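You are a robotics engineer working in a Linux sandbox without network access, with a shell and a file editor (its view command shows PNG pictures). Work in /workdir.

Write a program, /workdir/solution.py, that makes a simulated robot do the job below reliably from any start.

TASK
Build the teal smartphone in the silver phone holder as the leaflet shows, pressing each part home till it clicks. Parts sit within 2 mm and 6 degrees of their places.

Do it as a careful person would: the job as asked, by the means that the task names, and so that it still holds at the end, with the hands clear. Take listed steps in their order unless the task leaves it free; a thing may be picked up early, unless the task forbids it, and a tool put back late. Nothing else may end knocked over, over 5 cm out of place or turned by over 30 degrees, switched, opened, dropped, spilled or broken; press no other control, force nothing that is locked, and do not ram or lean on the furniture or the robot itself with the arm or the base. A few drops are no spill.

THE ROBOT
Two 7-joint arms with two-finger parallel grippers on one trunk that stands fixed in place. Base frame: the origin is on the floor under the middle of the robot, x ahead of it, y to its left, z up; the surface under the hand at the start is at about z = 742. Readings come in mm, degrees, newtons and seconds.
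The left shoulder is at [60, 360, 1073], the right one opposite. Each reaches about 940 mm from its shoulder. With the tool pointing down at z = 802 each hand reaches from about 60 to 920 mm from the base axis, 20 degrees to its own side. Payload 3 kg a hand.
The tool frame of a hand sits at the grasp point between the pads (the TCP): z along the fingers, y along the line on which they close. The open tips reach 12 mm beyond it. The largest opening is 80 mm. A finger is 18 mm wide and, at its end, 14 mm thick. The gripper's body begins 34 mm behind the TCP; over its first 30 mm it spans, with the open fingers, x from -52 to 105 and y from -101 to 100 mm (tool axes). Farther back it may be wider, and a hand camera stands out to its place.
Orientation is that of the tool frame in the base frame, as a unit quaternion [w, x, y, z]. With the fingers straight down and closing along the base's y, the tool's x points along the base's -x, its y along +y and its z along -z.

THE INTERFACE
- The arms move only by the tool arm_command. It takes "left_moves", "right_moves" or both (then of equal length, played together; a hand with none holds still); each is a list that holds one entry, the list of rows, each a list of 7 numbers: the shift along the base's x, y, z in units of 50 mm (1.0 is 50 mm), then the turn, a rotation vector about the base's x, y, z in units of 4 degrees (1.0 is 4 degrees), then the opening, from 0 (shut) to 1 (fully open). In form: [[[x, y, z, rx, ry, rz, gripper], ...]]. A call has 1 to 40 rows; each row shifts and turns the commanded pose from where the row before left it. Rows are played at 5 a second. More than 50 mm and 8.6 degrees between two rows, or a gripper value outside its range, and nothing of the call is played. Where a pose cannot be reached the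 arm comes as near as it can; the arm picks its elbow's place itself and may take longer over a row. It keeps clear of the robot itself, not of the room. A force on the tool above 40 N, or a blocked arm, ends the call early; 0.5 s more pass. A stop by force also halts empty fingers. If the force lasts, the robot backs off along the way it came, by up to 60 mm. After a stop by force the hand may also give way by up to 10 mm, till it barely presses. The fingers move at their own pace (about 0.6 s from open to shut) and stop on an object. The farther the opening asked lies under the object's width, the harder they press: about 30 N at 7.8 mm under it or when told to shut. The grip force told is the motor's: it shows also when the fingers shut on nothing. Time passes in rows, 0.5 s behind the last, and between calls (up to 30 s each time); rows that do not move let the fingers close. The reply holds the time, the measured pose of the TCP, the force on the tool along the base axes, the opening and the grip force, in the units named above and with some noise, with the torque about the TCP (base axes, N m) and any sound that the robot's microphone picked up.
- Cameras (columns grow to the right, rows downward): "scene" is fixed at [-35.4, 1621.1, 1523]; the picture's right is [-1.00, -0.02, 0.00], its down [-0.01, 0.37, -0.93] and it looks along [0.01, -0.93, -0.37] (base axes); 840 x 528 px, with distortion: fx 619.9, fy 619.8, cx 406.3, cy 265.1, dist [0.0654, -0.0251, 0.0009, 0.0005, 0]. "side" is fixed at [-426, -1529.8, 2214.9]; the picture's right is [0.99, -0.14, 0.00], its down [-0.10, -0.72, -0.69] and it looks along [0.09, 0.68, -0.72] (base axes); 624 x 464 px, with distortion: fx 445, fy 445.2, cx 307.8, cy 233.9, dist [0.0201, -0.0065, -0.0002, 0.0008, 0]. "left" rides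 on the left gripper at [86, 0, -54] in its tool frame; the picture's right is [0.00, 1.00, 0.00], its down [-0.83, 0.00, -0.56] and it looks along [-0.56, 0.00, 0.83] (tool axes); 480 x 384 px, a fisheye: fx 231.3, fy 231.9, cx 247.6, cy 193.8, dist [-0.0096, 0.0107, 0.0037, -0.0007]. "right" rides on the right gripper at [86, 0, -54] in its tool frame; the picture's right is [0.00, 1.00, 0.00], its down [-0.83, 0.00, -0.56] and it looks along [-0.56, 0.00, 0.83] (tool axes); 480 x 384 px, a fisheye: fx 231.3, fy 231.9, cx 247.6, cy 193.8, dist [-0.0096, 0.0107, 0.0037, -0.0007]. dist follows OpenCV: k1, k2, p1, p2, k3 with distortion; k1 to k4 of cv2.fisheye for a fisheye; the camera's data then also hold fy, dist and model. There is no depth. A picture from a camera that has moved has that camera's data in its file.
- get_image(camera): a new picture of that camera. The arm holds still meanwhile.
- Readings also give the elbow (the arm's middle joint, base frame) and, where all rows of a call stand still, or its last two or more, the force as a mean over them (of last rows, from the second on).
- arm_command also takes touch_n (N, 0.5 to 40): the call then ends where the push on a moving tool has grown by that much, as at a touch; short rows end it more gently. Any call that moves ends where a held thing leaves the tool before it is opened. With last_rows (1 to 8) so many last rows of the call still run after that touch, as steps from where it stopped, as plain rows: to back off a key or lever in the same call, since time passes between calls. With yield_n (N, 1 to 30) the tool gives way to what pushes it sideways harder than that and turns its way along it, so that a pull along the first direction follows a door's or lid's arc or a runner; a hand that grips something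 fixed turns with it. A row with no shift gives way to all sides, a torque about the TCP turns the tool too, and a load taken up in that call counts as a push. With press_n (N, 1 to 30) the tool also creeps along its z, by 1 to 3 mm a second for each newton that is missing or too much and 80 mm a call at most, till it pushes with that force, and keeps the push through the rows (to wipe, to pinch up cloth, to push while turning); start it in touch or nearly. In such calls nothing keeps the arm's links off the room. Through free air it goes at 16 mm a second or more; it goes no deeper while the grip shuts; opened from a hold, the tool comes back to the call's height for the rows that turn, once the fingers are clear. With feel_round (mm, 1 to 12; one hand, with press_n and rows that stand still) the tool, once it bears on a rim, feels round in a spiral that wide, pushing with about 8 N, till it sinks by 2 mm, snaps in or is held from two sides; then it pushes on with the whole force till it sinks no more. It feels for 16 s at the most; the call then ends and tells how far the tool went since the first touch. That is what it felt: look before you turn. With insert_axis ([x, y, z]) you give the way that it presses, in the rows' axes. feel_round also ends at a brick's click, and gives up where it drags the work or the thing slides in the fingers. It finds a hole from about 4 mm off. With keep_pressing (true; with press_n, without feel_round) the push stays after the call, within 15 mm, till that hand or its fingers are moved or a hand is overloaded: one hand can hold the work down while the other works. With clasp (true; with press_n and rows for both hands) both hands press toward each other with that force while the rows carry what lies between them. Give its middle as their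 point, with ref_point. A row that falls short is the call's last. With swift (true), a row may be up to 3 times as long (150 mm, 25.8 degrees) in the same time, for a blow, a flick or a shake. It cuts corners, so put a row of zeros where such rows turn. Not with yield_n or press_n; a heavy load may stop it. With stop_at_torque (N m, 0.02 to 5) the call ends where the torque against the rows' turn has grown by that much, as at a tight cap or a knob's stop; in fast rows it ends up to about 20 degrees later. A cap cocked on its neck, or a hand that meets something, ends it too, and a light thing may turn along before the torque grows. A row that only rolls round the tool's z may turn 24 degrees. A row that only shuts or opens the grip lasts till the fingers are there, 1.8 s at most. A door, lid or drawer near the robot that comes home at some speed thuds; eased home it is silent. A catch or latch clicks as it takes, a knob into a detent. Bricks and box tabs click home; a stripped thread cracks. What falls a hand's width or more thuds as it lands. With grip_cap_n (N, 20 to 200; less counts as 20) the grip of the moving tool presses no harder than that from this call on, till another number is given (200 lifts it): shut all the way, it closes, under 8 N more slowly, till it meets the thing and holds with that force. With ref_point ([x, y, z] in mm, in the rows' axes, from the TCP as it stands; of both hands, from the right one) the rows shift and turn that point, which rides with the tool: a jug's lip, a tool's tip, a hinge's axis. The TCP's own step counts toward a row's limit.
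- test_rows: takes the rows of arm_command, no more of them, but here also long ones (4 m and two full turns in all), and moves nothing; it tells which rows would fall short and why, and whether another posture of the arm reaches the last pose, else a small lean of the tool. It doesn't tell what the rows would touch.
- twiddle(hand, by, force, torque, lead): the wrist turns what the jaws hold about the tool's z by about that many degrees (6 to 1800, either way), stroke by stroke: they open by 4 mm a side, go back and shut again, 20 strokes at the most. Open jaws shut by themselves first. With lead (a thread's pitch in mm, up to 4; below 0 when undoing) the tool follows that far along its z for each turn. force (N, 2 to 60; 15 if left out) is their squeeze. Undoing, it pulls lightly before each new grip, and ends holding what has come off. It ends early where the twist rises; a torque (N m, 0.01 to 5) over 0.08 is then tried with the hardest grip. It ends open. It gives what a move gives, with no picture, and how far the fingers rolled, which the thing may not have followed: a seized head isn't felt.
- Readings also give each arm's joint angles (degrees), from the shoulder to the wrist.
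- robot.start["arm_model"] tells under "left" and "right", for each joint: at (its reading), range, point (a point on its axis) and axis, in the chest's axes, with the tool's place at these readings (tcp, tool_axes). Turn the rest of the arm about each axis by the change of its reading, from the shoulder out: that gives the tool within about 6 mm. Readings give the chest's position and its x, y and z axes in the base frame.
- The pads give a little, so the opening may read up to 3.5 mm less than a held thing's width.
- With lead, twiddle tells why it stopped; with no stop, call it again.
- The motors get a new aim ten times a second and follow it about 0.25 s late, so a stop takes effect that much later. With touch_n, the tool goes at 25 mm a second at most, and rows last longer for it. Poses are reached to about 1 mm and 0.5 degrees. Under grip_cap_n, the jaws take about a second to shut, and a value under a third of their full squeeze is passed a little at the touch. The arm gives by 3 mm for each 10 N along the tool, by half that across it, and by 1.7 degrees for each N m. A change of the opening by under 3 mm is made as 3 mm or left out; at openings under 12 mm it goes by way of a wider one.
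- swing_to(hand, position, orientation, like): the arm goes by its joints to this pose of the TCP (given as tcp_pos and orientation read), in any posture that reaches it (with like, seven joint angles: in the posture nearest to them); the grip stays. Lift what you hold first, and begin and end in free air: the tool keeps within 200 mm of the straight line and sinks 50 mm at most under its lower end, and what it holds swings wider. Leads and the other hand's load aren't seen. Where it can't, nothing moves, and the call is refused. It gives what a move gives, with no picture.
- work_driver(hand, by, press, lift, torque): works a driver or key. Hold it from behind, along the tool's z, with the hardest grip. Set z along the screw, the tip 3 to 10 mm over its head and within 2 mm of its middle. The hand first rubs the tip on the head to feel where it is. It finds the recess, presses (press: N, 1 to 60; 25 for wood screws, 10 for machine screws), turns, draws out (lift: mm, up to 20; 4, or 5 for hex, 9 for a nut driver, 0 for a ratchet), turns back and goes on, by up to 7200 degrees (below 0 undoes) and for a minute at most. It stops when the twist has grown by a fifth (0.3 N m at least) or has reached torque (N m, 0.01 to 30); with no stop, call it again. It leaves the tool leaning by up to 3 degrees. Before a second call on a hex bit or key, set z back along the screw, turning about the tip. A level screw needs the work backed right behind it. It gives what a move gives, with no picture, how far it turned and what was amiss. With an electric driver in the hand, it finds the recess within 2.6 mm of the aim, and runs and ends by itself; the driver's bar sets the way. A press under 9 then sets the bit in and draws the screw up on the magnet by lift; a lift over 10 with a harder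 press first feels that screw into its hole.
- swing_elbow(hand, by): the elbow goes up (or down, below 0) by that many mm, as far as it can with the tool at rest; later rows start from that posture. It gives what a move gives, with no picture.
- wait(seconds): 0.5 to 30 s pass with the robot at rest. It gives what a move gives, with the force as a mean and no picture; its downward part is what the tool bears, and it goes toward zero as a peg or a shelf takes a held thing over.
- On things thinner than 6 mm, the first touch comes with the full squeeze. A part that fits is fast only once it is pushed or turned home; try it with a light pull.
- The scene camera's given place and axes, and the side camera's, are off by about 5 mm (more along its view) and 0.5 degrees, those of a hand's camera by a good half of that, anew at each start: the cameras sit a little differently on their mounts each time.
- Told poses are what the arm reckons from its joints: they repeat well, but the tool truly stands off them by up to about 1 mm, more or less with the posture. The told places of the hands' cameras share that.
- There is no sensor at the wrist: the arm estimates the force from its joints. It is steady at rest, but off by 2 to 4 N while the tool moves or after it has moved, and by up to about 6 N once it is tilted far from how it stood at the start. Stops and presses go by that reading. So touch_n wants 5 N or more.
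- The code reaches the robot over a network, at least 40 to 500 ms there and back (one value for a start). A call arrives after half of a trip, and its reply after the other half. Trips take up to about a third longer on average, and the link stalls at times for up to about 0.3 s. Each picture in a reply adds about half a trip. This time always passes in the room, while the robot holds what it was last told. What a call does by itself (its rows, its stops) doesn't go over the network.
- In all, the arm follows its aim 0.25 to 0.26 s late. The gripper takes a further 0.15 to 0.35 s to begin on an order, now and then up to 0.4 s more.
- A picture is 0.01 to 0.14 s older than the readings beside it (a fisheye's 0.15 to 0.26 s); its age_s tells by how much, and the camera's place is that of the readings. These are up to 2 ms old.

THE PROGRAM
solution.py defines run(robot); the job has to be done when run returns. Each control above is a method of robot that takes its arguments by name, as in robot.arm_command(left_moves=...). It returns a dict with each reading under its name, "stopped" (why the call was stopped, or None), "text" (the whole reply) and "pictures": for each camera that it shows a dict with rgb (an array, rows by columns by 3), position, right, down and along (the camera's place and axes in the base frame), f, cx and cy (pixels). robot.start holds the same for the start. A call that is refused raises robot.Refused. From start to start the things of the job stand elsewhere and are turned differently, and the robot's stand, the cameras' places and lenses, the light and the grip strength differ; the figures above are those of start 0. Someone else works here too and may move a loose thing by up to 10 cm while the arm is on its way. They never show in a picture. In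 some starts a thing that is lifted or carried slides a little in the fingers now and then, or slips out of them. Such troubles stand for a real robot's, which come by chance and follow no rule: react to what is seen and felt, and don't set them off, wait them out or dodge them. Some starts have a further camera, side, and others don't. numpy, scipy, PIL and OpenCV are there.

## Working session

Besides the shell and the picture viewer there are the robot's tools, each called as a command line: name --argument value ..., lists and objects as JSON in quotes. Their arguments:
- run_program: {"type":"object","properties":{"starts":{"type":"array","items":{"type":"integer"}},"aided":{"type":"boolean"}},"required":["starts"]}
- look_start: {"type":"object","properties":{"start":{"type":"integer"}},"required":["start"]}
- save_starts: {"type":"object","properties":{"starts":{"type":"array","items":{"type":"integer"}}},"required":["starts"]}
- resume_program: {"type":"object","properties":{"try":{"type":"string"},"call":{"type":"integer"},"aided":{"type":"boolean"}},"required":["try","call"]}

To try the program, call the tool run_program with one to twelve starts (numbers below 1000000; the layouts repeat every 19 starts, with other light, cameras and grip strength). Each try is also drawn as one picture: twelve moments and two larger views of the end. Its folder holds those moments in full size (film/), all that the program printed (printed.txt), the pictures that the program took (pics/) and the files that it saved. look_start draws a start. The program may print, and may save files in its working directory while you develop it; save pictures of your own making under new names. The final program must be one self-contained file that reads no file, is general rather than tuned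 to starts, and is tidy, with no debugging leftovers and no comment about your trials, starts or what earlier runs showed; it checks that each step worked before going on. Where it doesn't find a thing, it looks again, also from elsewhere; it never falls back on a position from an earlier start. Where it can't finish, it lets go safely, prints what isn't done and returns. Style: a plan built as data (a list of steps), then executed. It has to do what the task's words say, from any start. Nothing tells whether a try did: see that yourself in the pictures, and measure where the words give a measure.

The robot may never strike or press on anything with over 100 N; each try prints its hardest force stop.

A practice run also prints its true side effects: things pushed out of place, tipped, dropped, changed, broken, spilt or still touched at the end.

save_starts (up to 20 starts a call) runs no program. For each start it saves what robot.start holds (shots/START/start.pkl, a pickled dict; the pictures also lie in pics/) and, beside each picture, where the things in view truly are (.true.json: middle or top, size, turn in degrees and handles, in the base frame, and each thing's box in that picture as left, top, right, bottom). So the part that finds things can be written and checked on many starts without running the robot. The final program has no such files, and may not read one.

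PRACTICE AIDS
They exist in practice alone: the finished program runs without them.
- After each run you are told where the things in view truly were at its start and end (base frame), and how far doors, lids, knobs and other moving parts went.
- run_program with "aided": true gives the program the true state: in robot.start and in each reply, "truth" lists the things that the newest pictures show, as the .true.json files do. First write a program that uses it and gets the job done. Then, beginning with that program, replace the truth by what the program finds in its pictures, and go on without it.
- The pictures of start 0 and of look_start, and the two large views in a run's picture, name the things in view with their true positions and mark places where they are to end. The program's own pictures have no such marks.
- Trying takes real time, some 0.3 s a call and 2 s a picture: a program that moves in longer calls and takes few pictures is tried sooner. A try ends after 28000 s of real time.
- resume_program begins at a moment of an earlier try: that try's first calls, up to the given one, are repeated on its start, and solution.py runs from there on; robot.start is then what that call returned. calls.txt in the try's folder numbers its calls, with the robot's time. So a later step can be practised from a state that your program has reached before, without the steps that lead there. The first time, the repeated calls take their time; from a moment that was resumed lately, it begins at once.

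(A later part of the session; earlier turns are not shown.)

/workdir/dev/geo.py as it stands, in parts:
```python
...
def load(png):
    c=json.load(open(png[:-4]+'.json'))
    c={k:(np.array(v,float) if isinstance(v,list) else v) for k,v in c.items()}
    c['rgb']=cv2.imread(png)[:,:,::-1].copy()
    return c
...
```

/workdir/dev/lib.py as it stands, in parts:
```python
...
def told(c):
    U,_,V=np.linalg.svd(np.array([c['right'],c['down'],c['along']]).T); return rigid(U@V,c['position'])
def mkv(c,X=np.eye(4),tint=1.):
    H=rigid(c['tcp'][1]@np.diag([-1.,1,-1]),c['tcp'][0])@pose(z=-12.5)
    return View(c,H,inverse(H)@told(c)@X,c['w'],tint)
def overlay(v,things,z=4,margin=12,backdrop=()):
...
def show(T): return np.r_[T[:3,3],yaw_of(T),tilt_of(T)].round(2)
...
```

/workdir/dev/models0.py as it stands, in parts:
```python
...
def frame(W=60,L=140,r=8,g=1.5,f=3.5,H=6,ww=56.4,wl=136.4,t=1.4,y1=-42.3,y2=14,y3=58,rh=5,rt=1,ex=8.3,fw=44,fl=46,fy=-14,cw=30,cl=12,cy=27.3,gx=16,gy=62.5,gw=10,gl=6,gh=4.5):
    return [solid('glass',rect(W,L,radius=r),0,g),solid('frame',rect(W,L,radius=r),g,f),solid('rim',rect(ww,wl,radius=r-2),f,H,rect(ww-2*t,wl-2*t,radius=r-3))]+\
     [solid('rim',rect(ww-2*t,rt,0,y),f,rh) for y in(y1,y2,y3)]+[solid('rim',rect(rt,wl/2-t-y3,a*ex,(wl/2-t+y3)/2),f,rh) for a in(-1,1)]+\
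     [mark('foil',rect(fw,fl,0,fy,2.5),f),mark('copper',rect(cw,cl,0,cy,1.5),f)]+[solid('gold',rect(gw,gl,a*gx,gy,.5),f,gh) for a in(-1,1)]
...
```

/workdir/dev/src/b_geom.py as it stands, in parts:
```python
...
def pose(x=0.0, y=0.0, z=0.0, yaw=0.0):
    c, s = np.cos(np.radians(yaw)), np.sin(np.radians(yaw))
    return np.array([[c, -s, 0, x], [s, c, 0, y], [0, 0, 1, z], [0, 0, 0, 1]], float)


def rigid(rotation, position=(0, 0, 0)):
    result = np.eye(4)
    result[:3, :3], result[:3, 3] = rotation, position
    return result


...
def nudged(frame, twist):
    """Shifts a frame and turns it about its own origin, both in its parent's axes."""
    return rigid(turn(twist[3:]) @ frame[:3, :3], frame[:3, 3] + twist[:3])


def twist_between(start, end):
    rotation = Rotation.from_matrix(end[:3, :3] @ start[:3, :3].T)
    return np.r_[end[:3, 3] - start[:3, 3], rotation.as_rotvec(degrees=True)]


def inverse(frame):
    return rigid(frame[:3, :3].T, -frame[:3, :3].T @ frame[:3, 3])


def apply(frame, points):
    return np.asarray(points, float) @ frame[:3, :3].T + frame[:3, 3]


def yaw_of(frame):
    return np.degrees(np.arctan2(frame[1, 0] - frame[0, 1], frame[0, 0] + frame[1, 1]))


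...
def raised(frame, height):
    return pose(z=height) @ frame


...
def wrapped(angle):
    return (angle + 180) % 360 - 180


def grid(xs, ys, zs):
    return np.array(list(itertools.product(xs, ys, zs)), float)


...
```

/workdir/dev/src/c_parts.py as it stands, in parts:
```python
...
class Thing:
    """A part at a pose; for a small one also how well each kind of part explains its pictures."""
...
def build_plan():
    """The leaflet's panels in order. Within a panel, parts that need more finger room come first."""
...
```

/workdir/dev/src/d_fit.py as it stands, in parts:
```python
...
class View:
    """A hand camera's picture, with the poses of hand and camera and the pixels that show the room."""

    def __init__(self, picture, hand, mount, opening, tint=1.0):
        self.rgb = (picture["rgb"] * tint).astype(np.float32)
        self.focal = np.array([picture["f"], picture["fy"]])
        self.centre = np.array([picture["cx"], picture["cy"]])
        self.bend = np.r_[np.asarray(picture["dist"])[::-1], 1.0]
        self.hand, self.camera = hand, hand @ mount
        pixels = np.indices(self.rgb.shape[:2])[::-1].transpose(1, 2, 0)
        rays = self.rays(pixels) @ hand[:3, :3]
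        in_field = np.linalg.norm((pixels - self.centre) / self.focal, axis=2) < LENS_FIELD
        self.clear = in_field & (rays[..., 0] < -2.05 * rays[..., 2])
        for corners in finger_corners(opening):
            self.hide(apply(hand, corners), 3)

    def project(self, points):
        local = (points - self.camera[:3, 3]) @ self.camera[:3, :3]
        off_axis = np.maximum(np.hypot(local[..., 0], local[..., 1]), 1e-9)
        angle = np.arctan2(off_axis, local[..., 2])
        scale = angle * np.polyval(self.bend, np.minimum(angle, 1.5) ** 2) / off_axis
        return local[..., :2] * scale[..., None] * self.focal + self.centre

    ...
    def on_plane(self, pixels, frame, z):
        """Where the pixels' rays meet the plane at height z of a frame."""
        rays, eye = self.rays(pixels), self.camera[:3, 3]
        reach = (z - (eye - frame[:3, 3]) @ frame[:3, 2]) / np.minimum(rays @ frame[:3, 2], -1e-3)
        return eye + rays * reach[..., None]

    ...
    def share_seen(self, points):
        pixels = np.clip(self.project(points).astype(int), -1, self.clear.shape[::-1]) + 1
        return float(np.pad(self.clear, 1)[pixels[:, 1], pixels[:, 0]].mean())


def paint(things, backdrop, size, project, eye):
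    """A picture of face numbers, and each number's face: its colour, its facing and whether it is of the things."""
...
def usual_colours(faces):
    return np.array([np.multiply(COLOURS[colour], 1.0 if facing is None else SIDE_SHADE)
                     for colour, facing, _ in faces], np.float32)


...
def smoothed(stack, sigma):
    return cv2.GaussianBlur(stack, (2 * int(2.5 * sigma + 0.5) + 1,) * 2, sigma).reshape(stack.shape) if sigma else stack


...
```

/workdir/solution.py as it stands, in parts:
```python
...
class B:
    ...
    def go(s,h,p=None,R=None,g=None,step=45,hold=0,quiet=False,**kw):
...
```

```bash
cd /workdir && cat dev/base.py dev/mech.py dev/t2.py dev/lg.py dev/mont.py dev/e13.py; ls start0/pics shots | head -40
```

```text
import re, numpy as np, cv2, json, pickle, time
from scipy.spatial.transform import Rotation as Rot
DOWN=np.diag([-1.,1,-1])
def q2R(q): return Rot.from_quat([q[1],q[2],q[3],q[0]]).as_matrix()
def Rz(d): return Rot.from_euler('z',d,degrees=True).as_matrix()
def Ry(d): return Rot.from_euler('y',d,degrees=True).as_matrix()
def Rx(d): return Rot.from_euler('x',d,degrees=True).as_matrix()
CAM=np.array([86.,0,-54])
class B:
    def __init__(s,robot):
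        s.r=robot; s.last=robot.start; s.g={h:min(1,robot.start[h+'_grip_width']/80) for h in('left','right')}; s.log=[]
        for h in s.g:
            if robot.start[h+'_finger_force']>5: s.g[h]=0
        s.cmd={h:s.pose(h) for h in s.g}
    def pose(s,h): return np.array(s.last[h+'_tcp_pos'],float),q2R(s.last[h+'_orientation'])
    def go(s,h,p=None,R=None,g=None,step=45,hold=0,quiet=False,**kw):
        p0,R0=s.cmd[h]
        p=p0 if p is None else np.array(p,float); R=R0 if R is None else R
        if g is not None: s.g[h]=g
        rv=np.degrees(Rot.from_matrix(R@R0.T).as_rotvec())
        n=max(1,int(np.ceil(np.linalg.norm(p-p0)/step)),int(np.ceil(np.linalg.norm(rv)/8)))
        rows=[list((p-p0)/n/50)+list(rv/n/4)+[s.g[h]]]*n+[[0]*6+[s.g[h]]]*hold
        s.last=s.r.arm_command(**{h+'_moves':[[[float(x) for x in r] for r in rows]]},**kw)
        p1,R1=s.pose(h); s.cmd[h]=(p,R)
        if s.last['stopped'] or np.linalg.norm(p1-p)>3 or 'press_n' in kw: s.cmd[h]=(p1,R1)
        extra=[l for l in s.last['text'].split('\n') if not re.match(r'(left|right)(_(tcp_pos|orientation|force|mean force|torque|grip_width|finger_force|joint angles|elbow)| joints allow)|clock|chest|stops so',l)]
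        keys=[k for k in s.last if not re.match(r'left|right|clock|chest|stops so|stopped|text|pictures|truth|stops so',k)]
        if keys: extra.append({k:s.last[k] for k in keys})
        if not quiet or (extra and quiet!=2): print(h,'go',p.round(1),'at',p1,np.degrees(Rot.from_matrix(R1@R.T).as_rotvec()).round(1),s.last['clock'],'F',s.last[h+'_force'],'w',s.last[h+'_grip_width'],s.last[h+'_finger_force'],extra)
        return s.last
    def img(s,h,tag=''):
        r=s.r.get_image(camera=h); c=dict(r['pictures'][h]); c['tag']=tag; c['hand']=h; c['tcp']=s.pose(h); c['w']=s.last[h+'_grip_width']; c['truth']=r.get('truth'); s.log.append(c); return c
    def tr(s,c,*names): print('   truth',[(t['name'],t['centre'],t['yaw'],t['tilt'],t['foot_top_z']) for t in c['truth'] if t['name'] in names])
    def save(s): pickle.dump(s.log,open('log.pkl','wb'))
def PT(x,y,z,yaw):
    T=np.eye(4); T[:3,:3]=Rz(yaw); T[:3,3]=[x,y,z]; return T
def yawof(R): return np.degrees(np.arctan2(R[1,0],R[0,0]))
def tool(T,gx,gy,tip,a):
    return (T@[gx,gy,tip+12.5,1])[:3], T[:3,:3]@Rz(a)@DOWN
def via(b,h,p,R,**kw):
    y0=yawof(b.cmd[h][1]@DOWN); y1=yawof(R@DOWN); mid={'left':-70,'right':66}[h]
    y0=(y0-mid+180)%360-180+mid; y1=(y1-mid+180)%360-180+mid
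    if abs(y1-y0)>170: b.go(h,(b.cmd[h][0]+p)/2,Rz((y0+y1)/2)@DOWN,quiet=True)
    b.go(h,p,R,quiet=True,**kw)
def pick(b,h,T,gx,gy,tip,a,w,name,full):
    p,R=tool(T,gx,gy,tip,a)
    via(b,h,p+[0,0,50],R,g=min(1,(w+8)/80)); c=b.img(h,name+'0')
    t=[t for t in c['truth'] if t['name']==full]
    if t:
        t=min(t,key=lambda t:np.hypot(*(t['centre'][:2]-T[:2,3])))
        if np.hypot(*(t['centre'][:2]-T[:2,3]))>5:
            print('MOVED',t['centre'],t['yaw']); T=PT(*t['centre'][:2],T[2,3],t['yaw']); p,R=tool(T,gx,gy,tip,a); via(b,h,p+[0,0,50],R)
    b.go(h,p+[0,0,8],R,step=20,quiet=True)
    b.go(h,p,R,step=4,hold=1,quiet=True)
    b.go(h,g=0,hold=3,quiet=True); e=(b.pose(h)[0]-p).round(1); w0=b.last[h+'_grip_width']
    b.go(h,p+[0,0,50],R,step=15,quiet=True); b.img(h,name+'2'); print(name,'picked',e,w0,b.last[h+'_grip_width'],b.last[h+'_finger_force'])
def place(b,h,T,gx,gy,tip,a,w,name,full,up=7,n=16,fmax=29):
    p,R=tool(T,gx,gy,tip,a)
    via(b,h,p+[0,0,50],R)
    b.go(h,p+[0,0,up],R,step=15,hold=1,quiet=True); e=p+[0,0,up]-b.pose(h)[0]; e[2]=0; b.img(h,name+'3')
    s=''
    for k in range(n):
        q=p+e+[0,0,up-3-2*k]
        b.go(h,q,R,quiet=2); b.cmd[h]=(q,R)
        s+=' %.1f/%.0f'%(b.pose(h)[0][2]-p[2],b.last[h+'_force'][2])+(' '+b.last['heard'] if 'heard' in b.last else '')
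        if b.last[h+'_force'][2]>fmax or 'heard' in b.last: break
    print('   ',s,(b.pose(h)[0]-p).round(1)[:2],b.last[h+'_force'][:2],b.last[h+'_grip_width'])
    q=b.pose(h)[0]; b.go(h,[*b.cmd[h][0][:2],q[2]+.5],R,quiet=True)
    b.go(h,g=min(1,(w+3)/80),hold=3,quiet=True)
    b.go(h,p+[0,0,50],R,step=15,quiet=True); c=b.img(h,name+'5'); b.tr(c,full)
def both(b,h,T,S,gx,gy,tip,a,w,name,full):
    pick(b,h,T,gx,gy,tip,a,w,name,full); place(b,h,S,gx,gy,tip,a,w,name,full)
def shots(b,h,name,p,yaws,dist=115):
    for y in yaws:
        R=Rz(y)@DOWN; c=np.array(p,float)-R@np.array([-.564,0,.826])*dist
        via(b,h,c-R@CAM,R,hold=1,g=1); b.img(h,name)
PH=PT(630.3,-79.4,756,-90)
def seat(x,y,z): return PH@PT(x,y,z,0)
def hover(b,h,p,R,tol=.15,step=15):
    q=p+b.off[h]
    for k in range(6):
        b.go(h,q,R,step=step,quiet=2); b.cmd[h]=(q,R); e=p-b.pose(h)[0]
        if abs(e[:2]).max()<=tol and abs(e[2])<.5: break
        q=q+e*.8
    b.off[h]=q-p; return q
def sink(b,h,p,R,fmax,dz=1.,n=30,stop=True):
    q=b.cmd[h][0].copy(); s=''; f0=b.last[h+'_force'][2]
    for k in range(n):
        F=b.last[h+'_force'][2]-f0
        if F<3: q[:2]+=.7*(p-b.pose(h)[0])[:2]
        q[2]-=dz if F<3 else 2
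        b.go(h,q,R,quiet=2); b.cmd[h]=(q.copy(),R); F=b.last[h+'_force'][2]-f0
        if F>1.5 or 'heard' in b.last: s+=' %.1f/%.0f'%(b.pose(h)[0][2]-p[2],F)+(' '+b.last['heard'] if 'heard' in b.last else '')
        if F>fmax or (stop and 'heard' in b.last): break
    print('   ',s,(b.pose(h)[0]-p).round(1)[:2],b.last[h+'_force'][:2],b.last[h+'_grip_width'])
def rise(b,h,p,R,up=8,**kw):
    q=b.cmd[h][0].copy(); q[2]=p[2]+up+b.off[h][2]; b.go(h,q,R,step=4,quiet=2,**kw); b.cmd[h]=(q,R)
    if 'heard' in b.last: print('    rise:',b.last['heard'])
def pick2(b,h,T,gx,gy,tip,a,w,name,full):
    p,R=tool(T,gx,gy,tip+.5,a)
    via(b,h,p+[0,0,40],R,g=min(1,(w+8)/80)); c=b.img(h,name+'0')
    t=[t for t in c['truth'] if t['name']==full]
    if t:
        t=min(t,key=lambda t:np.hypot(*(t['centre'][:2]-T[:2,3])))
        if np.hypot(*(t['centre'][:2]-T[:2,3]))>5:
            print('MOVED',t['centre'],t['yaw']); T=PT(*t['centre'][:2],T[2,3],t['yaw']); p,R=tool(T,gx,gy,tip+.5,a); via(b,h,p+[0,0,40],R)
    hover(b,h,p+[0,0,3],R); hover(b,h,p,R)
    b.go(h,g=0,hold=3,quiet=True); e=(b.pose(h)[0]-p).round(1)
    b.go(h,p+[0,0,50],R,step=15,quiet=True); b.img(h,name+'2'); print(name,'picked',e,b.last[h+'_grip_width'])
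def insert(b,h,S,gx,gy,tip,a,w,name,full,top,fmax=6):
    p,R=tool(S,gx,gy,tip+.5,a)
    via(b,h,p+[0,0,40],R); hover(b,h,p+[0,0,4+(top>9)*8],R); b.img(h,name+'3'); sink(b,h,p,R,fmax); b.img(h,name+'4')
    b.go(h,g=min(1,(w+3)/80),hold=3,quiet=True); rise(b,h,p,R,14)
    p,R=tool(S,gx,gy,top+.5,a); b.go(h,g=0,hold=3,quiet=True); b.img(h,name+'5'); hover(b,h,p+[0,0,3.5],R,.4); sink(b,h,p,R,30)
    rise(b,h,p,R,40); c=b.img(h,name+'6'); b.tr(c,full)
def ear(b,h):
    S=seat(0,62.4,3.1); p,R=tool(S,0,0,3.8,90)
    via(b,h,p+[0,0,40],R); hover(b,h,p+[0,0,4],R); sink(b,h,p,R,4)
    b.go(h,g=18/80,hold=3,quiet=True); rise(b,h,p,R,14)
    p,R=tool(S,0,0,6.5,90); b.go(h,g=0,hold=3,quiet=True); hover(b,h,p+[0,0,3.5],R,.4); sink(b,h,p,R,9); b.img(h,'tip1'); rise(b,h,p,R,14); b.img(h,'tip2')
    p,R=tool(S,0,-18.2,6.5,180); b.go(h,g=22/80,hold=3,quiet=True); hover(b,h,p+[0,0,3.5],R,.4); b.img(h,'tip3'); sink(b,h,p,R,9); b.img(h,'tip4'); sink(b,h,p,R,24); b.img(h,'tip5'); rise(b,h,p,R,40); b.tr(b.img(h,'tip6'),'earpiece','phone frame')
def both2(b,h,T,S,gx,gy,tip,a,w,name,full,top):
    pick2(b,h,T,gx,gy,tip,a,w,name,full); insert(b,h,S,gx,gy,tip,a,w,name,full,top)
PH=PT(630.9,-79.0,756,-90)
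from lib0 import *
import glob
ims=[]
for s in (2,14):
    L=[c for c in pickle.load(open(glob.glob(f'../runs/*_start{s}')[0]+'/log.pkl','rb')) if c['tag']=='survey']
    X,Y=np.meshgrid(np.arange(950,250,-1.5),np.arange(500,-680,-1.5),indexing='ij'); P=np.dstack([X,Y,X*0+742])
    acc=0;W=0
    for c in L:
        v=mk(c); px=v.project(P).astype(np.float32); im=cv2.remap(v.rgb,px[...,0],px[...,1],1); ok=cv2.remap(v.clear.astype(np.float32),px[...,0],px[...,1],1)
        w=(ok>.99)*(200/np.linalg.norm(P-v.camera[:3,3],axis=2))**12; acc=acc+im*w[...,None]; W=W+w
    ims.append((acc/(W[...,None]+1e-12))[:,:,::-1].clip(0,255).astype(np.uint8))
mont(ims,'/workdir/v/a.png',2,1)
import sys,pickle,cv2,numpy as np
from mont import mont
L=pickle.load(open(sys.argv[1]+'/log.pkl','rb'))
sel=sys.argv[4].split(',') if len(sys.argv)>4 else None
ims=[]
for c in L:
    if sel and c['tag'] not in sel: continue
    im=((c['rgb'][:,:,::-1]/255.)**.7*280).clip(0,255).astype(np.uint8).copy(); cv2.putText(im,c['tag'],(5,18),0,.6,(0,0,255),2); ims.append(im)
mont(ims,'/workdir/v/a.png',int(sys.argv[2]),float(sys.argv[3]))
import sys,cv2,numpy as np
def mont(files,out,cols=3,scale=1.0):
    ims=[cv2.imread(f) if isinstance(f,str) else f for f in files]
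    ims=[cv2.resize(i,None,fx=scale,fy=scale,interpolation=cv2.INTER_CUBIC if scale>1 else cv2.INTER_AREA) for i in ims]
    h=max(i.shape[0] for i in ims);w=max(i.shape[1] for i in ims)
    rows=(len(ims)+cols-1)//cols
    M=np.zeros((rows*h,cols*w,3),np.uint8)
    for k,i in enumerate(ims):
        M[k//cols*h:k//cols*h+i.shape[0],k%cols*w:k%cols*w+i.shape[1]]=i
    cv2.imwrite(out,M)
if __name__=='__main__':
    mont(sys.argv[4:],sys.argv[1],int(sys.argv[2]),float(sys.argv[3]))
def run(robot):
    b=B(robot)
    b.go('left',[480,100,1000],DOWN,1,quiet=2)
    b.go('right',[480,-260,1000],Rz(90)@DOWN,1,quiet=2)
    R=Rz(90)@Ry(-56)@DOWN
    b.go('right',np.array([480,-230,1034])-R@CAM,R)
    b.go('left',[480,20,1000],DOWN,1,quiet=2)
    for y in (0,-90,-180):
        b.go('left',[480,20,1000],Rz(y)@DOWN,1 if y!=-180 else 0,hold=2); c=b.img('right','h%d'%y); c['other']=b.pose('left')
    b.go('left',[480,20,1000],Rz(-90)@DOWN,0,hold=2); c=b.img('right','hc'); c['other']=b.pose('left')
    b.go('left',[480,0,1130],Rz(-90)@DOWN,1,hold=2); c=b.img('right','hu'); c['other']=b.pose('left')
    b.go('left',[480,0,1130],Rz(0)@DOWN,1,hold=2); c=b.img('right','hv'); c['other']=b.pose('left')
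    b.save()
shots:
0
1
10
11
12
13
14
15
16
17
18
2
3
4
5
6
7
8
9

start0/pics:
000_left.json
000_left.png
000_right.json
000_right.png
000_scene.json
000_scene.png
000_side.json
000_side.png
```

View /workdir/start0/pics/000_scene.png

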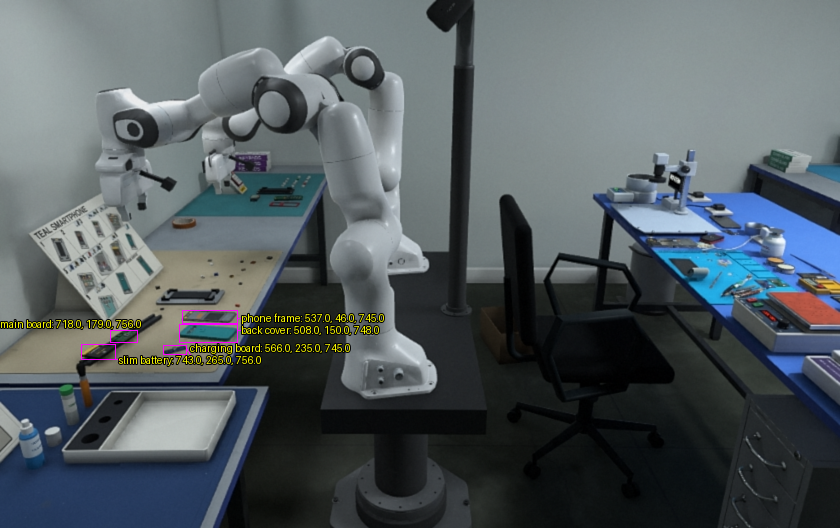

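```bash
cd /workdir/dev && python t2.py && python - <<'E'
import pickle,numpy as np
T=pickle.load(open('truth.pkl','rb'))
print(type(T), len(T))
t=T[0]
print(type(t))
for x in (t if isinstance(t,list) else t.values()): print(x)
L=pickle.load(open('../runs/013_start2/log.pkl','rb'))
print([(c['tag'],c['hand'],c['tcp'][0].round()) for c in L])
print(L[0].keys()); print(L[0]['start'].keys() if isinstance(L[0]['start'],dict) else type(L[0]['start']))
E
```

```text
<class 'dict'> 19
<class 'list'>
{'name': 'phone frame', 'centre': [537.0, 46.0, 745.0], 'size': [60.0, 140.0, 6.0], 'yaw': -97.0, 'tilt': 0, 'foot_top_z': [742.0, 748.0], 'box': [441, 188, 471, 197]}
{'name': 'main board', 'centre': [718.0, 179.0, 756.0], 'size': [53.0, 41.0, 6.0], 'yaw': -106.0, 'tilt': 0, 'foot_top_z': [753.0, 759.0], 'box': [475, 168, 485, 175]}
{'name': 'charging board', 'centre': [566.0, 235.0, 745.0], 'size': [53.0, 23.0, 6.0], 'yaw': 33.0, 'tilt': 0, 'foot_top_z': [742.0, 748.0], 'box': [443, 166, 452, 172]}
{'name': 'processor shield', 'centre': [515.0, -375.0, 744.0], 'size': [16.0, 14.0, 4.0], 'yaw': -106.0, 'tilt': 0, 'foot_top_z': [742.0, 746.0]}
{'name': 'radio shield', 'centre': [669.0, -393.0, 744.0], 'size': [13.0, 14.0, 4.0], 'yaw': -179.0, 'tilt': 0, 'foot_top_z': [742.0, 746.0]}
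{'name': 'earpiece', 'centre': [647.0, -242.0, 745.0], 'size': [15.0, 7.0, 6.0], 'yaw': 136.0, 'tilt': 0, 'foot_top_z': [742.0, 748.0]}
{'name': 'main camera', 'centre': [757.0, -155.0, 745.0], 'size': [13.0, 13.0, 7.0], 'yaw': 26.0, 'tilt': 0, 'foot_top_z': [742.0, 749.0]}
{'name': 'wide camera', 'centre': [555.0, -247.0, 745.0], 'size': [11.0, 11.0, 6.0], 'yaw': -16.0, 'tilt': 0, 'foot_top_z': [742.0, 748.0]}
{'name': 'zoom camera', 'centre': [609.0, -263.0, 745.0], 'size': [11.0, 14.0, 7.0], 'yaw': -68.0, 'tilt': 0, 'foot_top_z': [742.0, 749.0]}
{'name': 'loudspeaker', 'centre': [467.0, -417.0, 745.0], 'size': [17.0, 15.0, 6.0], 'yaw': -18.0, 'tilt': 0, 'foot_top_z': [742.0, 748.0]}
{'name': 'vibration unit', 'centre': [531.0, -307.0, 744.0], 'size': [8.0, 14.0, 5.0], 'yaw': -51.0, 'tilt': 0, 'foot_top_z': [742.0, 747.0]}
{'name': 'headphone port', 'centre': [477.0, -24.0, 745.0], 'size': [7.0, 13.0, 6.0], 'yaw': 63.0, 'tilt': 0, 'foot_top_z': [742.0, 748.0]}
{'name': 'slim battery', 'centre': [743.0, 265.0, 756.0], 'size': [52.0, 54.0, 6.0], 'yaw': -106.0, 'tilt': 0, 'foot_top_z': [753.0, 759.0], 'box': [473, 157, 484, 164]}
{'name': 'back cover', 'centre': [508.0, 150.0, 748.0], 'size': [60.0, 140.0, 12.0], 'yaw': -100.0, 'tilt': 0, 'foot_top_z': [742.0, 754.0], 'box': [428, 174, 458, 184]}
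{'name': 'lens cap', 'centre': [511.0, -189.0, 744.0], 'size': [12.0, 12.0, 4.0], 'yaw': -142.0, 'tilt': 0, 'foot_top_z': [742.0, 746.0]}
{'name': 'lens cap', 'centre': [556.0, -383.0, 744.0], 'size': [12.0, 12.0, 4.0], 'yaw': 98.0, 'tilt': 0, 'foot_top_z': [742.0, 746.0]}
[('survey', 'right', array([ 379., -520.,  900.])), ('survey', 'right', array([ 379., -310.,  900.])), ('survey', 'right', array([379., -99., 900.])), ('survey', 'right', array([ 541., -100.,  900.])), ('survey', 'right', array([ 540., -310.,  900.])), ('survey', 'right', array([ 540., -519.,  900.])), ('survey', 'right', array([ 550., -520.,  900.])), ('survey', 'right', array([ 550., -310.,  900.])), ('survey', 'right', array([ 550., -100.,  900.])), ('survey', 'left', array([380., 320., 899.])), ('survey', 'left', array([379., 110., 900.])), ('survey', 'left', array([540., 111., 900.])), ('survey', 'left', array([540., 320., 900.])), ('survey', 'left', array([550., 321., 900.])), ('survey', 'left', array([549., 110., 900.])), ('earpiece', 'left', array([494.,   4., 803.])), ('earpiece', 'left', array([493.,   2., 803.])), ('lens cap0', 'right', array([ 481., -424.,  800.])), ('lens cap0', 'right', array([ 481., -423.,  800.])), ('charging board', 'right', array([ 511., -103.,  816.])), ('charging board', 'right', array([ 511., -103.,  816.]))]
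dict_keys(['position', 'right', 'down', 'along', 'f', 'cx', 'cy', 'fy', 'dist', 'model', 'age_s', 'rgb', 'tag', 'hand', 'tcp', 'w', 'truth', 'start', 'all'])
dict_keys(['stopped', 'clock', 'left_tcp_pos', 'left_orientation', 'left_force', 'left_torque', 'left_grip_width', 'left_finger_force', 'left_joint angles', 'left_elbow', 'right_tcp_pos', 'right_orientation', 'right_force', 'right_torque', 'right_grip_width', 'right_finger_force', 'right_joint angles', 'right_elbow', 'chest position', 'chest axes', 'truth', 'pictures', 'arm_model'])
```

View /workdir/v/a.png

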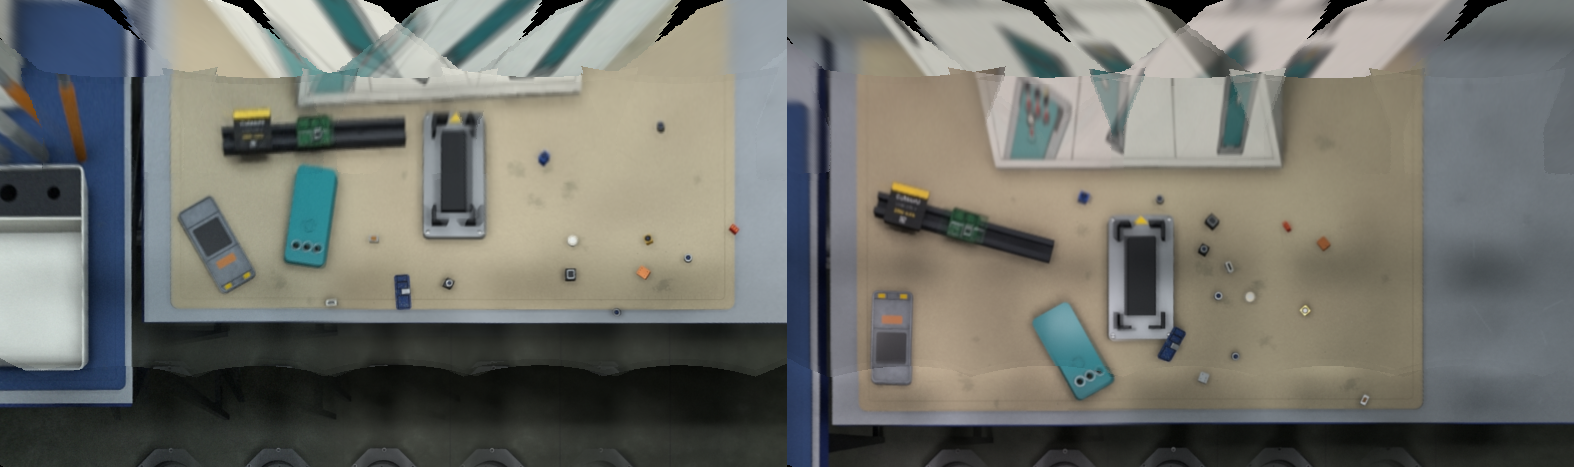

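```bash
cd /workdir/dev && python - <<'E'
import re
s=open('src/d_fit.py').read()
s=s.replace('''    def __init__(self, picture, hand, mount, opening, tint=1.0):
''','''    def __init__(self, picture, hand, opening, correction, tint):
''').replace('''        self.hand, self.camera = hand, hand @ mount
''','''        axes = Rotation.from_matrix(np.transpose([picture["right"], picture["down"], picture["along"]]))
        self.hand, self.camera = hand, rigid(axes.as_matrix(), picture["position"]) @ correction
''')
open('src/d_fit.py','w').write(s)
s=open('lib.py').read()
s=s.replace("View(c,H,inverse(H)@told(c)@X,c['w'],tint)","View(c,H,c['w'],X,tint)")
open('lib.py','w').write(s)
s=open('src/b_geom.py').read()
s=s.replace('''    return np.array(list(itertools.product(xs, ys, zs)), float)''','''    return np.stack(np.meshgrid(xs, ys, zs, indexing="ij"), axis=-1).reshape(-1, 3).astype(float)''')
open('src/b_geom.py','w').write(s)
E
cat > src/f_hand.py <<'E'


# ---------------------------------------------------------------- the hands

TOOL = rigid(np.diag([-1.0, 1.0, -1.0]), (0, 0, 12.5))
FULL_OPENING = 80.0
ARM_REACH, ARM_NEAREST = 775.0, 230.0
WRIST_MIDDLE, WRIST_RANGE = -45.0, 150.0
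ROW_SHIFT, ROW_TURN, ROWS_A_CALL = 50.0, 4.0, 40
LONGEST_TURN = 8.0
CONTACT, SAFE_TOUCH = 4.0, 12.0


class Setback(Exception):
    """A step went wrong in a way that looking again and retrying may mend."""


class Hand:
    """One arm with its gripper and camera."""

    def __init__(self, robot, name, sounds):
        self.robot, self.name, self.sounds = robot, name, sounds
        self.side = 1 if name == "left" else -1
        self.shoulder = np.array([60.0, self.side * 360.0])
        self.datum, self.correction, self.tint = 0.0, np.eye(4), np.ones(3)
        self.read(robot.start)
        self.aim, self.opening = self.pose, min(self.width, FULL_OPENING)

    def read(self, reply):
        tool = rigid(Rotation.from_quat(np.roll(reply[f"{self.name}_orientation"], -1)).as_matrix(), reply[f"{self.name}_tcp_pos"])
        self.pose = raised(tool @ inverse(TOOL), -self.datum)
        self.force, self.width = np.array(reply[f"{self.name}_force"]), reply[f"{self.name}_grip_width"]
        self.sounds.update((reply.get("heard") or "").replace(",", " ").split())

    def bearing(self, frame):
        x, y = frame[:2, 3] - self.shoulder
        return np.degrees(np.arctan2(y, x))

    def wrist(self, frame):
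        """How far the wrist's last joint stands from the middle of its range at that pose."""
        return wrapped(self.side * (yaw_of(frame) - self.bearing(frame)) - WRIST_MIDDLE)

    def heading(self, frame):
        """The pose's yaw, counted the way round that the wrist can go."""
        return self.bearing(frame) + self.side * (self.wrist(frame) + WRIST_MIDDLE)

    def reaches(self, frame):
        distance = np.linalg.norm(frame[:2, 3] - self.shoulder)
        return ARM_NEAREST < distance < ARM_REACH and abs(self.wrist(frame)) < WRIST_RANGE

    def line(self, start, end, stride):
        """Poses a row apart on the straight way between two poses."""
        swing = self.heading(end) - self.heading(start)
        swung = nudged(start, np.r_[0, 0, 0, 0, 0, swing])
        rest = twist_between(swung, end)
        count = int(max(np.linalg.norm(rest[:3]) / stride, np.hypot(swing, np.linalg.norm(rest[3:])) / LONGEST_TURN)) + 1
        return [nudged(nudged(swung, share * rest), np.r_[0, 0, 0, 0, 0, (share - 1) * swing])
                for share in np.arange(1, count + 1) / count]

    def move(self, *waypoints, opening=None, stride=40.0, still=0, resync=0.3, **options):
        """Goes through the waypoints. The arm gives a little, so the aim is kept apart from the measured
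        pose; resync is the share of their difference that the next move makes up for."""
        self.opening = self.opening if opening is None else min(opening, FULL_OPENING)
        poses = [self.aim]
        for waypoint in waypoints:
            poses += self.line(poses[-1], waypoint, stride)
        poses += poses[-1:] * still
        units = np.repeat([ROW_SHIFT, ROW_TURN], 3)
        rows = [[*map(float, twist_between(a @ TOOL, b @ TOOL) / units), float(self.opening / FULL_OPENING)]
                for a, b in zip(poses, poses[1:])]
        for first in range(0, len(rows), ROWS_A_CALL):
            reply = self.robot.arm_command(**{f"{self.name}_moves": [rows[first:first + ROWS_A_CALL]]}, **options)
            self.read(reply)
            if reply["stopped"]:
                self.aim = self.pose
                raise Setback(f"the {self.name} hand was stopped: {reply['stopped']}")
        miss = twist_between(poses[-1], self.pose)
        if resync and (np.linalg.norm(miss[:3]) > 6 or np.linalg.norm(miss[3:]) > 4):
            self.aim = self.pose
            raise Setback(f"the {self.name} hand fell short of its aim")
        self.aim = nudged(poses[-1], resync * miss)

    def settle(self, target, within=0.25):
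        """Creeps up to a pose in free air, against the joints' friction."""
        for _ in range(5):
            self.move(target, stride=12, resync=0.8)
            miss = twist_between(target, self.pose)
            if np.hypot(*miss[:2]) < within and abs(miss[2]) < 0.5:
                break

    def grip(self, opening):
        self.move(opening=opening, still=3, resync=0)

    def look(self):
        picture = self.robot.get_image(camera=self.name)["pictures"][self.name]
        return View(picture, self.pose, self.width, self.correction, self.tint)
E
cat > tail_collect.py <<'E'


import pickle
def run(robot):
    log=[]; sounds=Counter(); hands=[Hand(robot,n,sounds) for n in('left','right')]
    def shot(h,tag):
        r=robot.get_image(camera=h.name); c=dict(r['pictures'][h.name]); c.update(tag=tag,hand=h.name,H=h.pose,w=h.width,truth=r.get('truth')); log.append(c)
    for h in hands: h.move(pose(*h.pose[:2,3],max(1050,h.pose[2,3])),pose(450,h.side*200,1050),opening=80,still=2); shot(h,'over')
    for h in hands: h.move(pose(620,h.side*200,1050),still=2); shot(h,'over')
    log[0]['start']={k:v for k,v in robot.start.items() if k not in('pictures','text')}
    pickle.dump(log,open('log.pkl','wb'))
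E
cat src/*.py tail_collect.py > ../solution.py; python - <<'E'
import pickle,numpy as np
for s in range(19):
    d=pickle.load(open(f'/workdir/shots/{s}/start.pkl','rb')); print(s,d['left_tcp_pos'],d['right_tcp_pos'],d['left_orientation'],d['chest position'])
E
```

```text
0 [643.9, 160.3, 1089.8] [565.6, -301.6, 1033.5] [0.001, -0.001, 1.0, 0.0] [-0.0, 0.2, 1073.2]
1 [662.1, 140.8, 994.5] [495.3, -342.9, 1018.1] [0.0, -0.001, 1.0, 0.0] [-0.0, -0.2, 1072.9]
2 [478.9, 79.4, 1029.0] [507.1, -356.4, 1026.3] [0.0, 0.0, 1.0, 0.0] [-0.0, 0.0, 1073.0]
3 [522.5, 135.4, 986.6] [508.2, -325.9, 985.5] [0.0, 0.0, 1.0, 0.0] [-0.0, 0.0, 1073.0]
4 [670.9, 110.1, 1090.1] [539.2, -349.7, 1028.1] [0.0, -0.001, 1.0, 0.0] [-0.2, -0.1, 1072.9]
5 [479.4, 74.1, 1016.1] [432.4, -415.9, 1000.9] [0.0, -0.001, 1.0, 0.0] [0.0, 0.1, 1073.0]
6 [601.1, 6.4, 1056.0] [392.8, -338.4, 994.2] [-0.001, -0.001, 1.0, 0.0] [-0.1, -0.0, 1073.0]
7 [574.4, 297.9, 1064.0] [587.7, -247.7, 1040.1] [0.0, 0.0, 1.0, 0.0] [-0.0, -0.1, 1073.0]
8 [551.2, 301.4, 1025.7] [606.7, -261.7, 993.3] [0.001, 0.0, 1.0, 0.0] [-0.2, -0.0, 1073.0]
9 [481.3, 293.1, 1073.9] [512.2, -127.2, 1048.1] [0.0, 0.0, 1.0, 0.0] [-0.1, -0.2, 1073.1]
10 [577.9, 189.6, 1075.3] [469.2, -255.0, 995.0] [0.0, -0.001, 1.0, 0.0] [-0.1, 0.1, 1073.0]
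11 [578.3, 280.1, 1035.7] [612.2, -282.2, 1044.5] [0.0, -0.003, 1.0, 0.0] [-0.1, 0.0, 1073.1]
12 [620.1, 172.3, 1026.3] [491.0, -286.3, 1027.0] [0.0, 0.0, 1.0, 0.0] [-0.1, -0.1, 1073.0]
13 [466.6, 229.8, 1081.2] [644.6, -132.2, 992.5] [0.0, -0.001, 1.0, 0.0] [-0.2, 0.0, 1073.0]
14 [428.8, 303.3, 1036.5] [576.0, -184.7, 1056.2] [0.0, -0.001, 1.0, 0.0] [-0.0, -0.2, 1072.9]
15 [667.1, 207.7, 1077.2] [475.1, -223.7, 999.6] [0.0, 0.0, 1.0, 0.0] [0.0, -0.1, 1073.1]
16 [482.6, 45.2, 984.1] [484.3, -454.6, 1033.6] [0.0, 0.0, 1.0, 0.0] [-0.1, 0.1, 1073.0]
17 [491.6, 152.2, 1012.0] [462.4, -267.9, 1065.0] [0.0, 0.0, 1.0, 0.0] [-0.1, -0.0, 1073.0]
18 [501.7, 149.3, 1033.8] [554.5, -291.0, 1027.5] [0.0, 0.0, 1.0, 0.0] [0.1, 0.0, 1073.1]
```

```bash
cd /workdir/dev && cat > src/e_search.py <<'E'


# ---------------------------------------------------------------- searching pictures

TABLE = 742.0
LEAFLET_LEAN = 58.0

Sighting = namedtuple("Sighting", "score part pose")


def tones_of(rgb):
    """Colours on a scale where a shadow or a cast of the light adds the same everywhere."""
    return np.log(rgb.astype(np.float32) + 20) @ OPPONENTS


class Chart:
    """Views put together as seen from straight above, on the plane of a level frame. Rows run along its y."""

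    def __init__(self, views, frame, width, length, pixel):
        xs, ys = (np.arange(-size / 2, size / 2, pixel) for size in (width, length))
        self.frame, self.pixel = frame, pixel
        self.spots = apply(frame, grid(xs, ys, [0])).reshape(len(xs), len(ys), 3).transpose(1, 0, 2)
        total, weights = np.zeros(self.spots.shape, np.float32), np.zeros(self.spots.shape[:2], np.float32)
        for view in views:
            pixels = np.ascontiguousarray(view.project(self.spots), np.float32)
            clear = cv2.remap(view.clear.astype(np.float32), pixels, None, cv2.INTER_LINEAR) > 0.99
            weight = clear * (150 ** 2 / ((self.spots - view.camera[:3, 3]) ** 2).sum(axis=2)) ** 6
            total += cv2.remap(smoothed(view.rgb, 0.3 * (pixel - 1)), pixels, None, cv2.INTER_LINEAR) * weight[..., None]
            weights += weight
        self.seen = weights > 0
        self.rgb = np.where(self.seen[..., None], total / np.maximum(weights, 1e-30)[..., None], COLOURS["ground"])
        self.tones = tones_of(self.rgb)

    def agreement(self, part, yaw):
        """For each spot, how well the part with a rim of bare ground would explain it: 1 at best."""
        half, fine = int(part.shape.radius / self.pixel) + 5, 4
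        size = np.full(2, (2 * half + 1) * fine)
        canvas, faces = paint([Thing(part, pose(yaw=yaw))], (), size,
                              lambda points: points[..., :2] * fine / self.pixel + (size - 1) / 2, np.array([0, 0, 1e4]))
        drawing = smoothed(cv2.resize(usual_colours(faces)[canvas], None, fx=1 / fine, fy=1 / fine, interpolation=cv2.INTER_AREA), 0.8)
        mask = (cv2.distanceTransform((canvas == 0).astype(np.uint8), cv2.DIST_L2, 3)[2::fine, 2::fine] < 4 * fine).astype(np.float32)
        pattern = tones_of(drawing)
        pattern = (pattern - pattern[mask > 0].mean(axis=0)) * mask[..., None]
        overlap = sum(cv2.filter2D(self.tones[..., c], -1, pattern[..., c]) for c in range(3))
        spread = cv2.filter2D((self.tones ** 2).sum(axis=2), -1, mask) - (cv2.filter2D(self.tones, -1, mask) ** 2).sum(axis=2) / mask.sum()
        return 2 * overlap / (spread + (pattern ** 2).sum())

    def sightings(self, part, count, allowed=True):
        """The spots that look most like the part, the best first."""
        turns = max(1, int(min(part.shape.radius * 2.2, 60) / part.symmetry))
        yaws = np.arange(turns) * 360 / part.symmetry / turns
        scores = np.array([self.agreement(part, yaw) for yaw in yaws])
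        best = np.where(self.seen & allowed, scores.max(axis=0), -1)
        peaks = np.argwhere((best == cv2.dilate(best, np.ones((9, 9)))) & (best > 0))
        found = [Sighting(float(best[r, c]), part, pose(*self.spots[r, c], yaw_of(self.frame) + yaws[scores[:, r, c].argmax()]))
                 for r, c in peaks]
        return sorted(found, key=lambda sighting: -sighting.score)[:count]


def best_views(views, thing, count):
    """The nearest views that show most of a thing."""
    points = thing.points()[::4]
    ranked = sorted(((view.share_seen(points) ** 2 / np.linalg.norm(view.camera[:3, 3] - thing.pose[:3, 3]), index)
                     for index, view in enumerate(views)), reverse=True)
    return [views[index] for worth, index in ranked[:count] if worth > 0.5 * ranked[0][0]]


def along_sight(view, frame, z, height):
    """The pose at level z whose point at that height shows where the frame's origin does."""
    spot = view.on_plane(view.project(frame[:3, 3]), np.eye(4), z + height)
    return pose(spot[0], spot[1], z, yaw_of(frame))
E
cat > t5.py <<'E'
from lib import *
import glob
for s in (2,14):
    L=pickle.load(open(glob.glob(f'../runs/013_start{s}')[0]+'/log.pkl','rb')); A=L[0]['all']
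    V=[mkv(c) for c in L if c['tag']=='survey']
    print([(t['name'],t['centre'],t['yaw']) for t in (A.values() if isinstance(A,dict) else A) if max(t['size'])>30])
    t0=time.time(); ch=Chart(V,pose(570,-80,750),620,1140,2.5); print('chart',time.time()-t0)
    for p in (HOLDER,REST,FRAME,COVER,MAIN_BOARD,BATTERY,CHARGING_BOARD):
        t0=time.time(); S=ch.sightings(p,3); print(p.name,[(round(x.score,2),*show(x.pose)[[0,1,3]].round().astype(int).tolist()) for x in S],round(time.time()-t0,1))
    t0=time.time(); ch=Chart(V,pose(570,-80,746),560,1100,1.2); print('chart',time.time()-t0)
    tr={}
    for t in (A.values() if isinstance(A,dict) else A): tr.setdefault(t['name'],[]).append(t['centre'][:2])
    for p in {st.part.name:st.part for st in build_plan() if st.part.small}.values():
        t0=time.time(); S=ch.sightings(p,5); print(p.name,tr.get(p.name),[(round(x.score,2),*show(x.pose)[[0,1]].round().astype(int).tolist()) for x in S],round(time.time()-t0,1))
E
python t5.py
```

```text
[('phone frame', [580.0, 172.0, 745.0], 120.0), ('main board', [737.0, 28.0, 756.0], -87.0), ('charging board', [511.0, -103.0, 745.0], 4.0), ('slim battery', [733.0, 118.0, 756.0], -87.0), ('back cover', [618.0, 33.0, 748.0], 82.0)]
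chart 0.2189478874206543
phone holder [(0.84, 682, -180, -90), (0.6, 872, -282, 90), (0.58, 878, -125, 90)] 3.1
board rest [(0.67, 380, 450, 90), (0.66, 380, 480, 90), (0.63, 450, -648, 90)] 1.3
phone frame [(0.92, 580, 175, 120), (0.59, 602, 188, -60), (0.52, 868, -128, 90)] 2.3
back cover [(0.85, 620, 35, 84), (0.61, 650, 30, -102), (0.43, 432, 342, -90)] 2.2
main board [(0.63, 878, -125, 180), (0.62, 860, -280, -174), (0.59, 740, -80, -84)] 3.1
battery [(0.61, 722, 402, -168), (0.58, 808, 442, 36), (0.57, 730, 360, 12)] 3.1
charging board [(0.89, 510, -102, 6), (0.58, 862, -280, -174), (0.49, 720, 475, -126)] 3.2
chart 0.7893414497375488
earpiece [[493.0, 2.0]] [(0.61, 562, -532), (0.57, 482, -425), (0.49, 578, 42), (0.48, 529, -352), (0.47, 519, -167)] 0.8
radio shield [[869.0, -409.0]] [(0.53, 720, 469), (0.45, 849, -286), (0.45, 763, 457), (0.45, 754, 448), (0.43, 542, 179)] 1.2
processor shield [[540.0, -463.0]] [(0.75, 540, -466), (0.74, 604, -598), (0.67, 560, 156), (0.64, 554, 167), (0.55, 800, 397)] 1.5
wide camera [[588.0, -471.0]] [(0.78, 590, -472), (0.69, 753, -491), (0.61, 764, -203), (0.6, 578, 42), (0.6, 849, 408)] 0.3
main camera [[522.0, -171.0]] [(0.77, 754, -491), (0.73, 708, -316), (0.7, 562, -532), (0.69, 764, -204), (0.68, 657, 419)] 0.6
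zoom camera [[708.0, -314.0]] [(0.79, 709, -316), (0.64, 753, -491), (0.55, 764, -203), (0.52, 764, -161), (0.5, 560, -530)] 1.3
loudspeaker [[536.0, -353.0]] [(0.75, 753, -491), (0.74, 764, -205), (0.71, 708, -316), (0.71, 537, -354), (0.7, 764, -158)] 1.7
vibration unit [[589.0, -60.0]] [(0.62, 590, -61), (0.62, 520, 157), (0.58, 536, 131), (0.49, 579, 58), (0.49, 602, -598)] 0.9
headphone port [[604.0, -598.0]] [(0.79, 603, -598), (0.72, 520, 158), (0.71, 536, 131), (0.57, 561, 155), (0.55, 768, -181)] 0.7
lens cap [[481.0, -423.0], [561.0, -530.0], [756.0, -489.0]] [(0.8, 562, -532), (0.74, 753, -491), (0.72, 482, -425), (0.68, 591, -472), (0.61, 764, -203)] 0.1
fingerprint reader [[587.0, -357.0]] [(0.87, 589, -358), (0.46, 601, -220), (0.45, 648, -142), (0.45, 739, -16), (0.45, 601, -142)] 0.1
[('phone frame', [443.0, 339.0, 745.0], -92.0), ('main board', [604.0, 230.0, 756.0], -105.0), ('charging board', [431.0, -76.0, 750.0], -29.0), ('slim battery', [627.0, 317.0, 756.0], -105.0), ('back cover', [423.0, 70.0, 748.0], 119.0)]
chart 0.20741748809814453
phone holder [(0.83, 535, -30, -90), (0.68, 580, 158, 168), (0.57, 618, 312, -18)] 3.1
board rest [(0.62, 300, -438, 90), (0.61, 295, 142, 90), (0.61, 295, 178, 90)] 1.4
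phone frame [(0.89, 442, 342, -90), (0.59, 415, 342, 90), (0.5, 560, 135, 60)] 2.6
back cover [(0.64, 422, 72, 120), (0.52, 445, 88, -60), (0.51, 398, 60, 120)] 2.6
main board [(0.66, 745, -165, 168), (0.62, 572, 130, -102), (0.56, 562, -32, 180)] 3.3
battery [(0.58, 635, 322, -108), (0.57, 638, 335, -108), (0.53, 580, 128, -108)] 3.3
charging board [(0.9, 435, -78, -30), (0.58, 748, -168, 168), (0.52, 665, 440, 0)] 3.3
chart 0.8281524181365967
earpiece [[546.0, -159.0]] [(0.74, 549, -162), (0.63, 416, -172), (0.59, 506, -145), (0.54, 649, -59), (0.53, 568, -121)] 0.8
radio shield [[381.0, -121.0]] [(0.49, 650, 56), (0.46, 648, -59), (0.45, 418, -170), (0.45, 382, -124), (0.45, 547, -160)] 1.3
processor shield [[581.0, -301.0]] [(0.92, 583, -305), (0.78, 608, -250), (0.68, 471, 336), (0.63, 471, 349), (0.58, 616, -30)] 1.6
wide camera [[482.0, -274.0]] [(0.63, 378, 62), (0.63, 386, 48), (0.56, 610, -11), (0.56, 592, 4), (0.54, 592, -65)] 0.3
main camera [[571.0, -121.0]] [(0.8, 650, 56), (0.73, 648, -59), (0.68, 417, -172), (0.68, 573, -124), (0.59, 645, 355)] 0.6
zoom camera [[649.0, 53.0]] [(0.79, 650, 56), (0.51, 610, -11), (0.5, 646, -60), (0.5, 597, 445), (0.5, 589, 445)] 1.3
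loudspeaker [[613.0, -133.0]] [(0.77, 650, 56), (0.7, 614, -136), (0.65, 646, -59), (0.64, 644, 354), (0.63, 571, -124)] 1.7
vibration unit [[347.0, -363.0]] [(0.63, 506, 358), (0.61, 505, 325), (0.5, 607, -251), (0.48, 616, -31), (0.46, 385, 48)] 0.8
headphone port [[606.0, -247.0]] [(0.85, 608, -250), (0.74, 506, 358), (0.73, 505, 325), (0.72, 616, -30), (0.55, 579, -307)] 0.7
lens cap [[504.0, -143.0], [647.0, -56.0], [413.0, -169.0]] [(0.77, 416, -172), (0.72, 651, 56), (0.7, 648, -59), (0.62, 506, -145), (0.61, 385, 48)] 0.1
fingerprint reader None [(0.86, 384, -124), (0.84, 505, -193), (0.48, 484, -276), (0.47, 703, -234), (0.47, 702, 180)] 0.1
```

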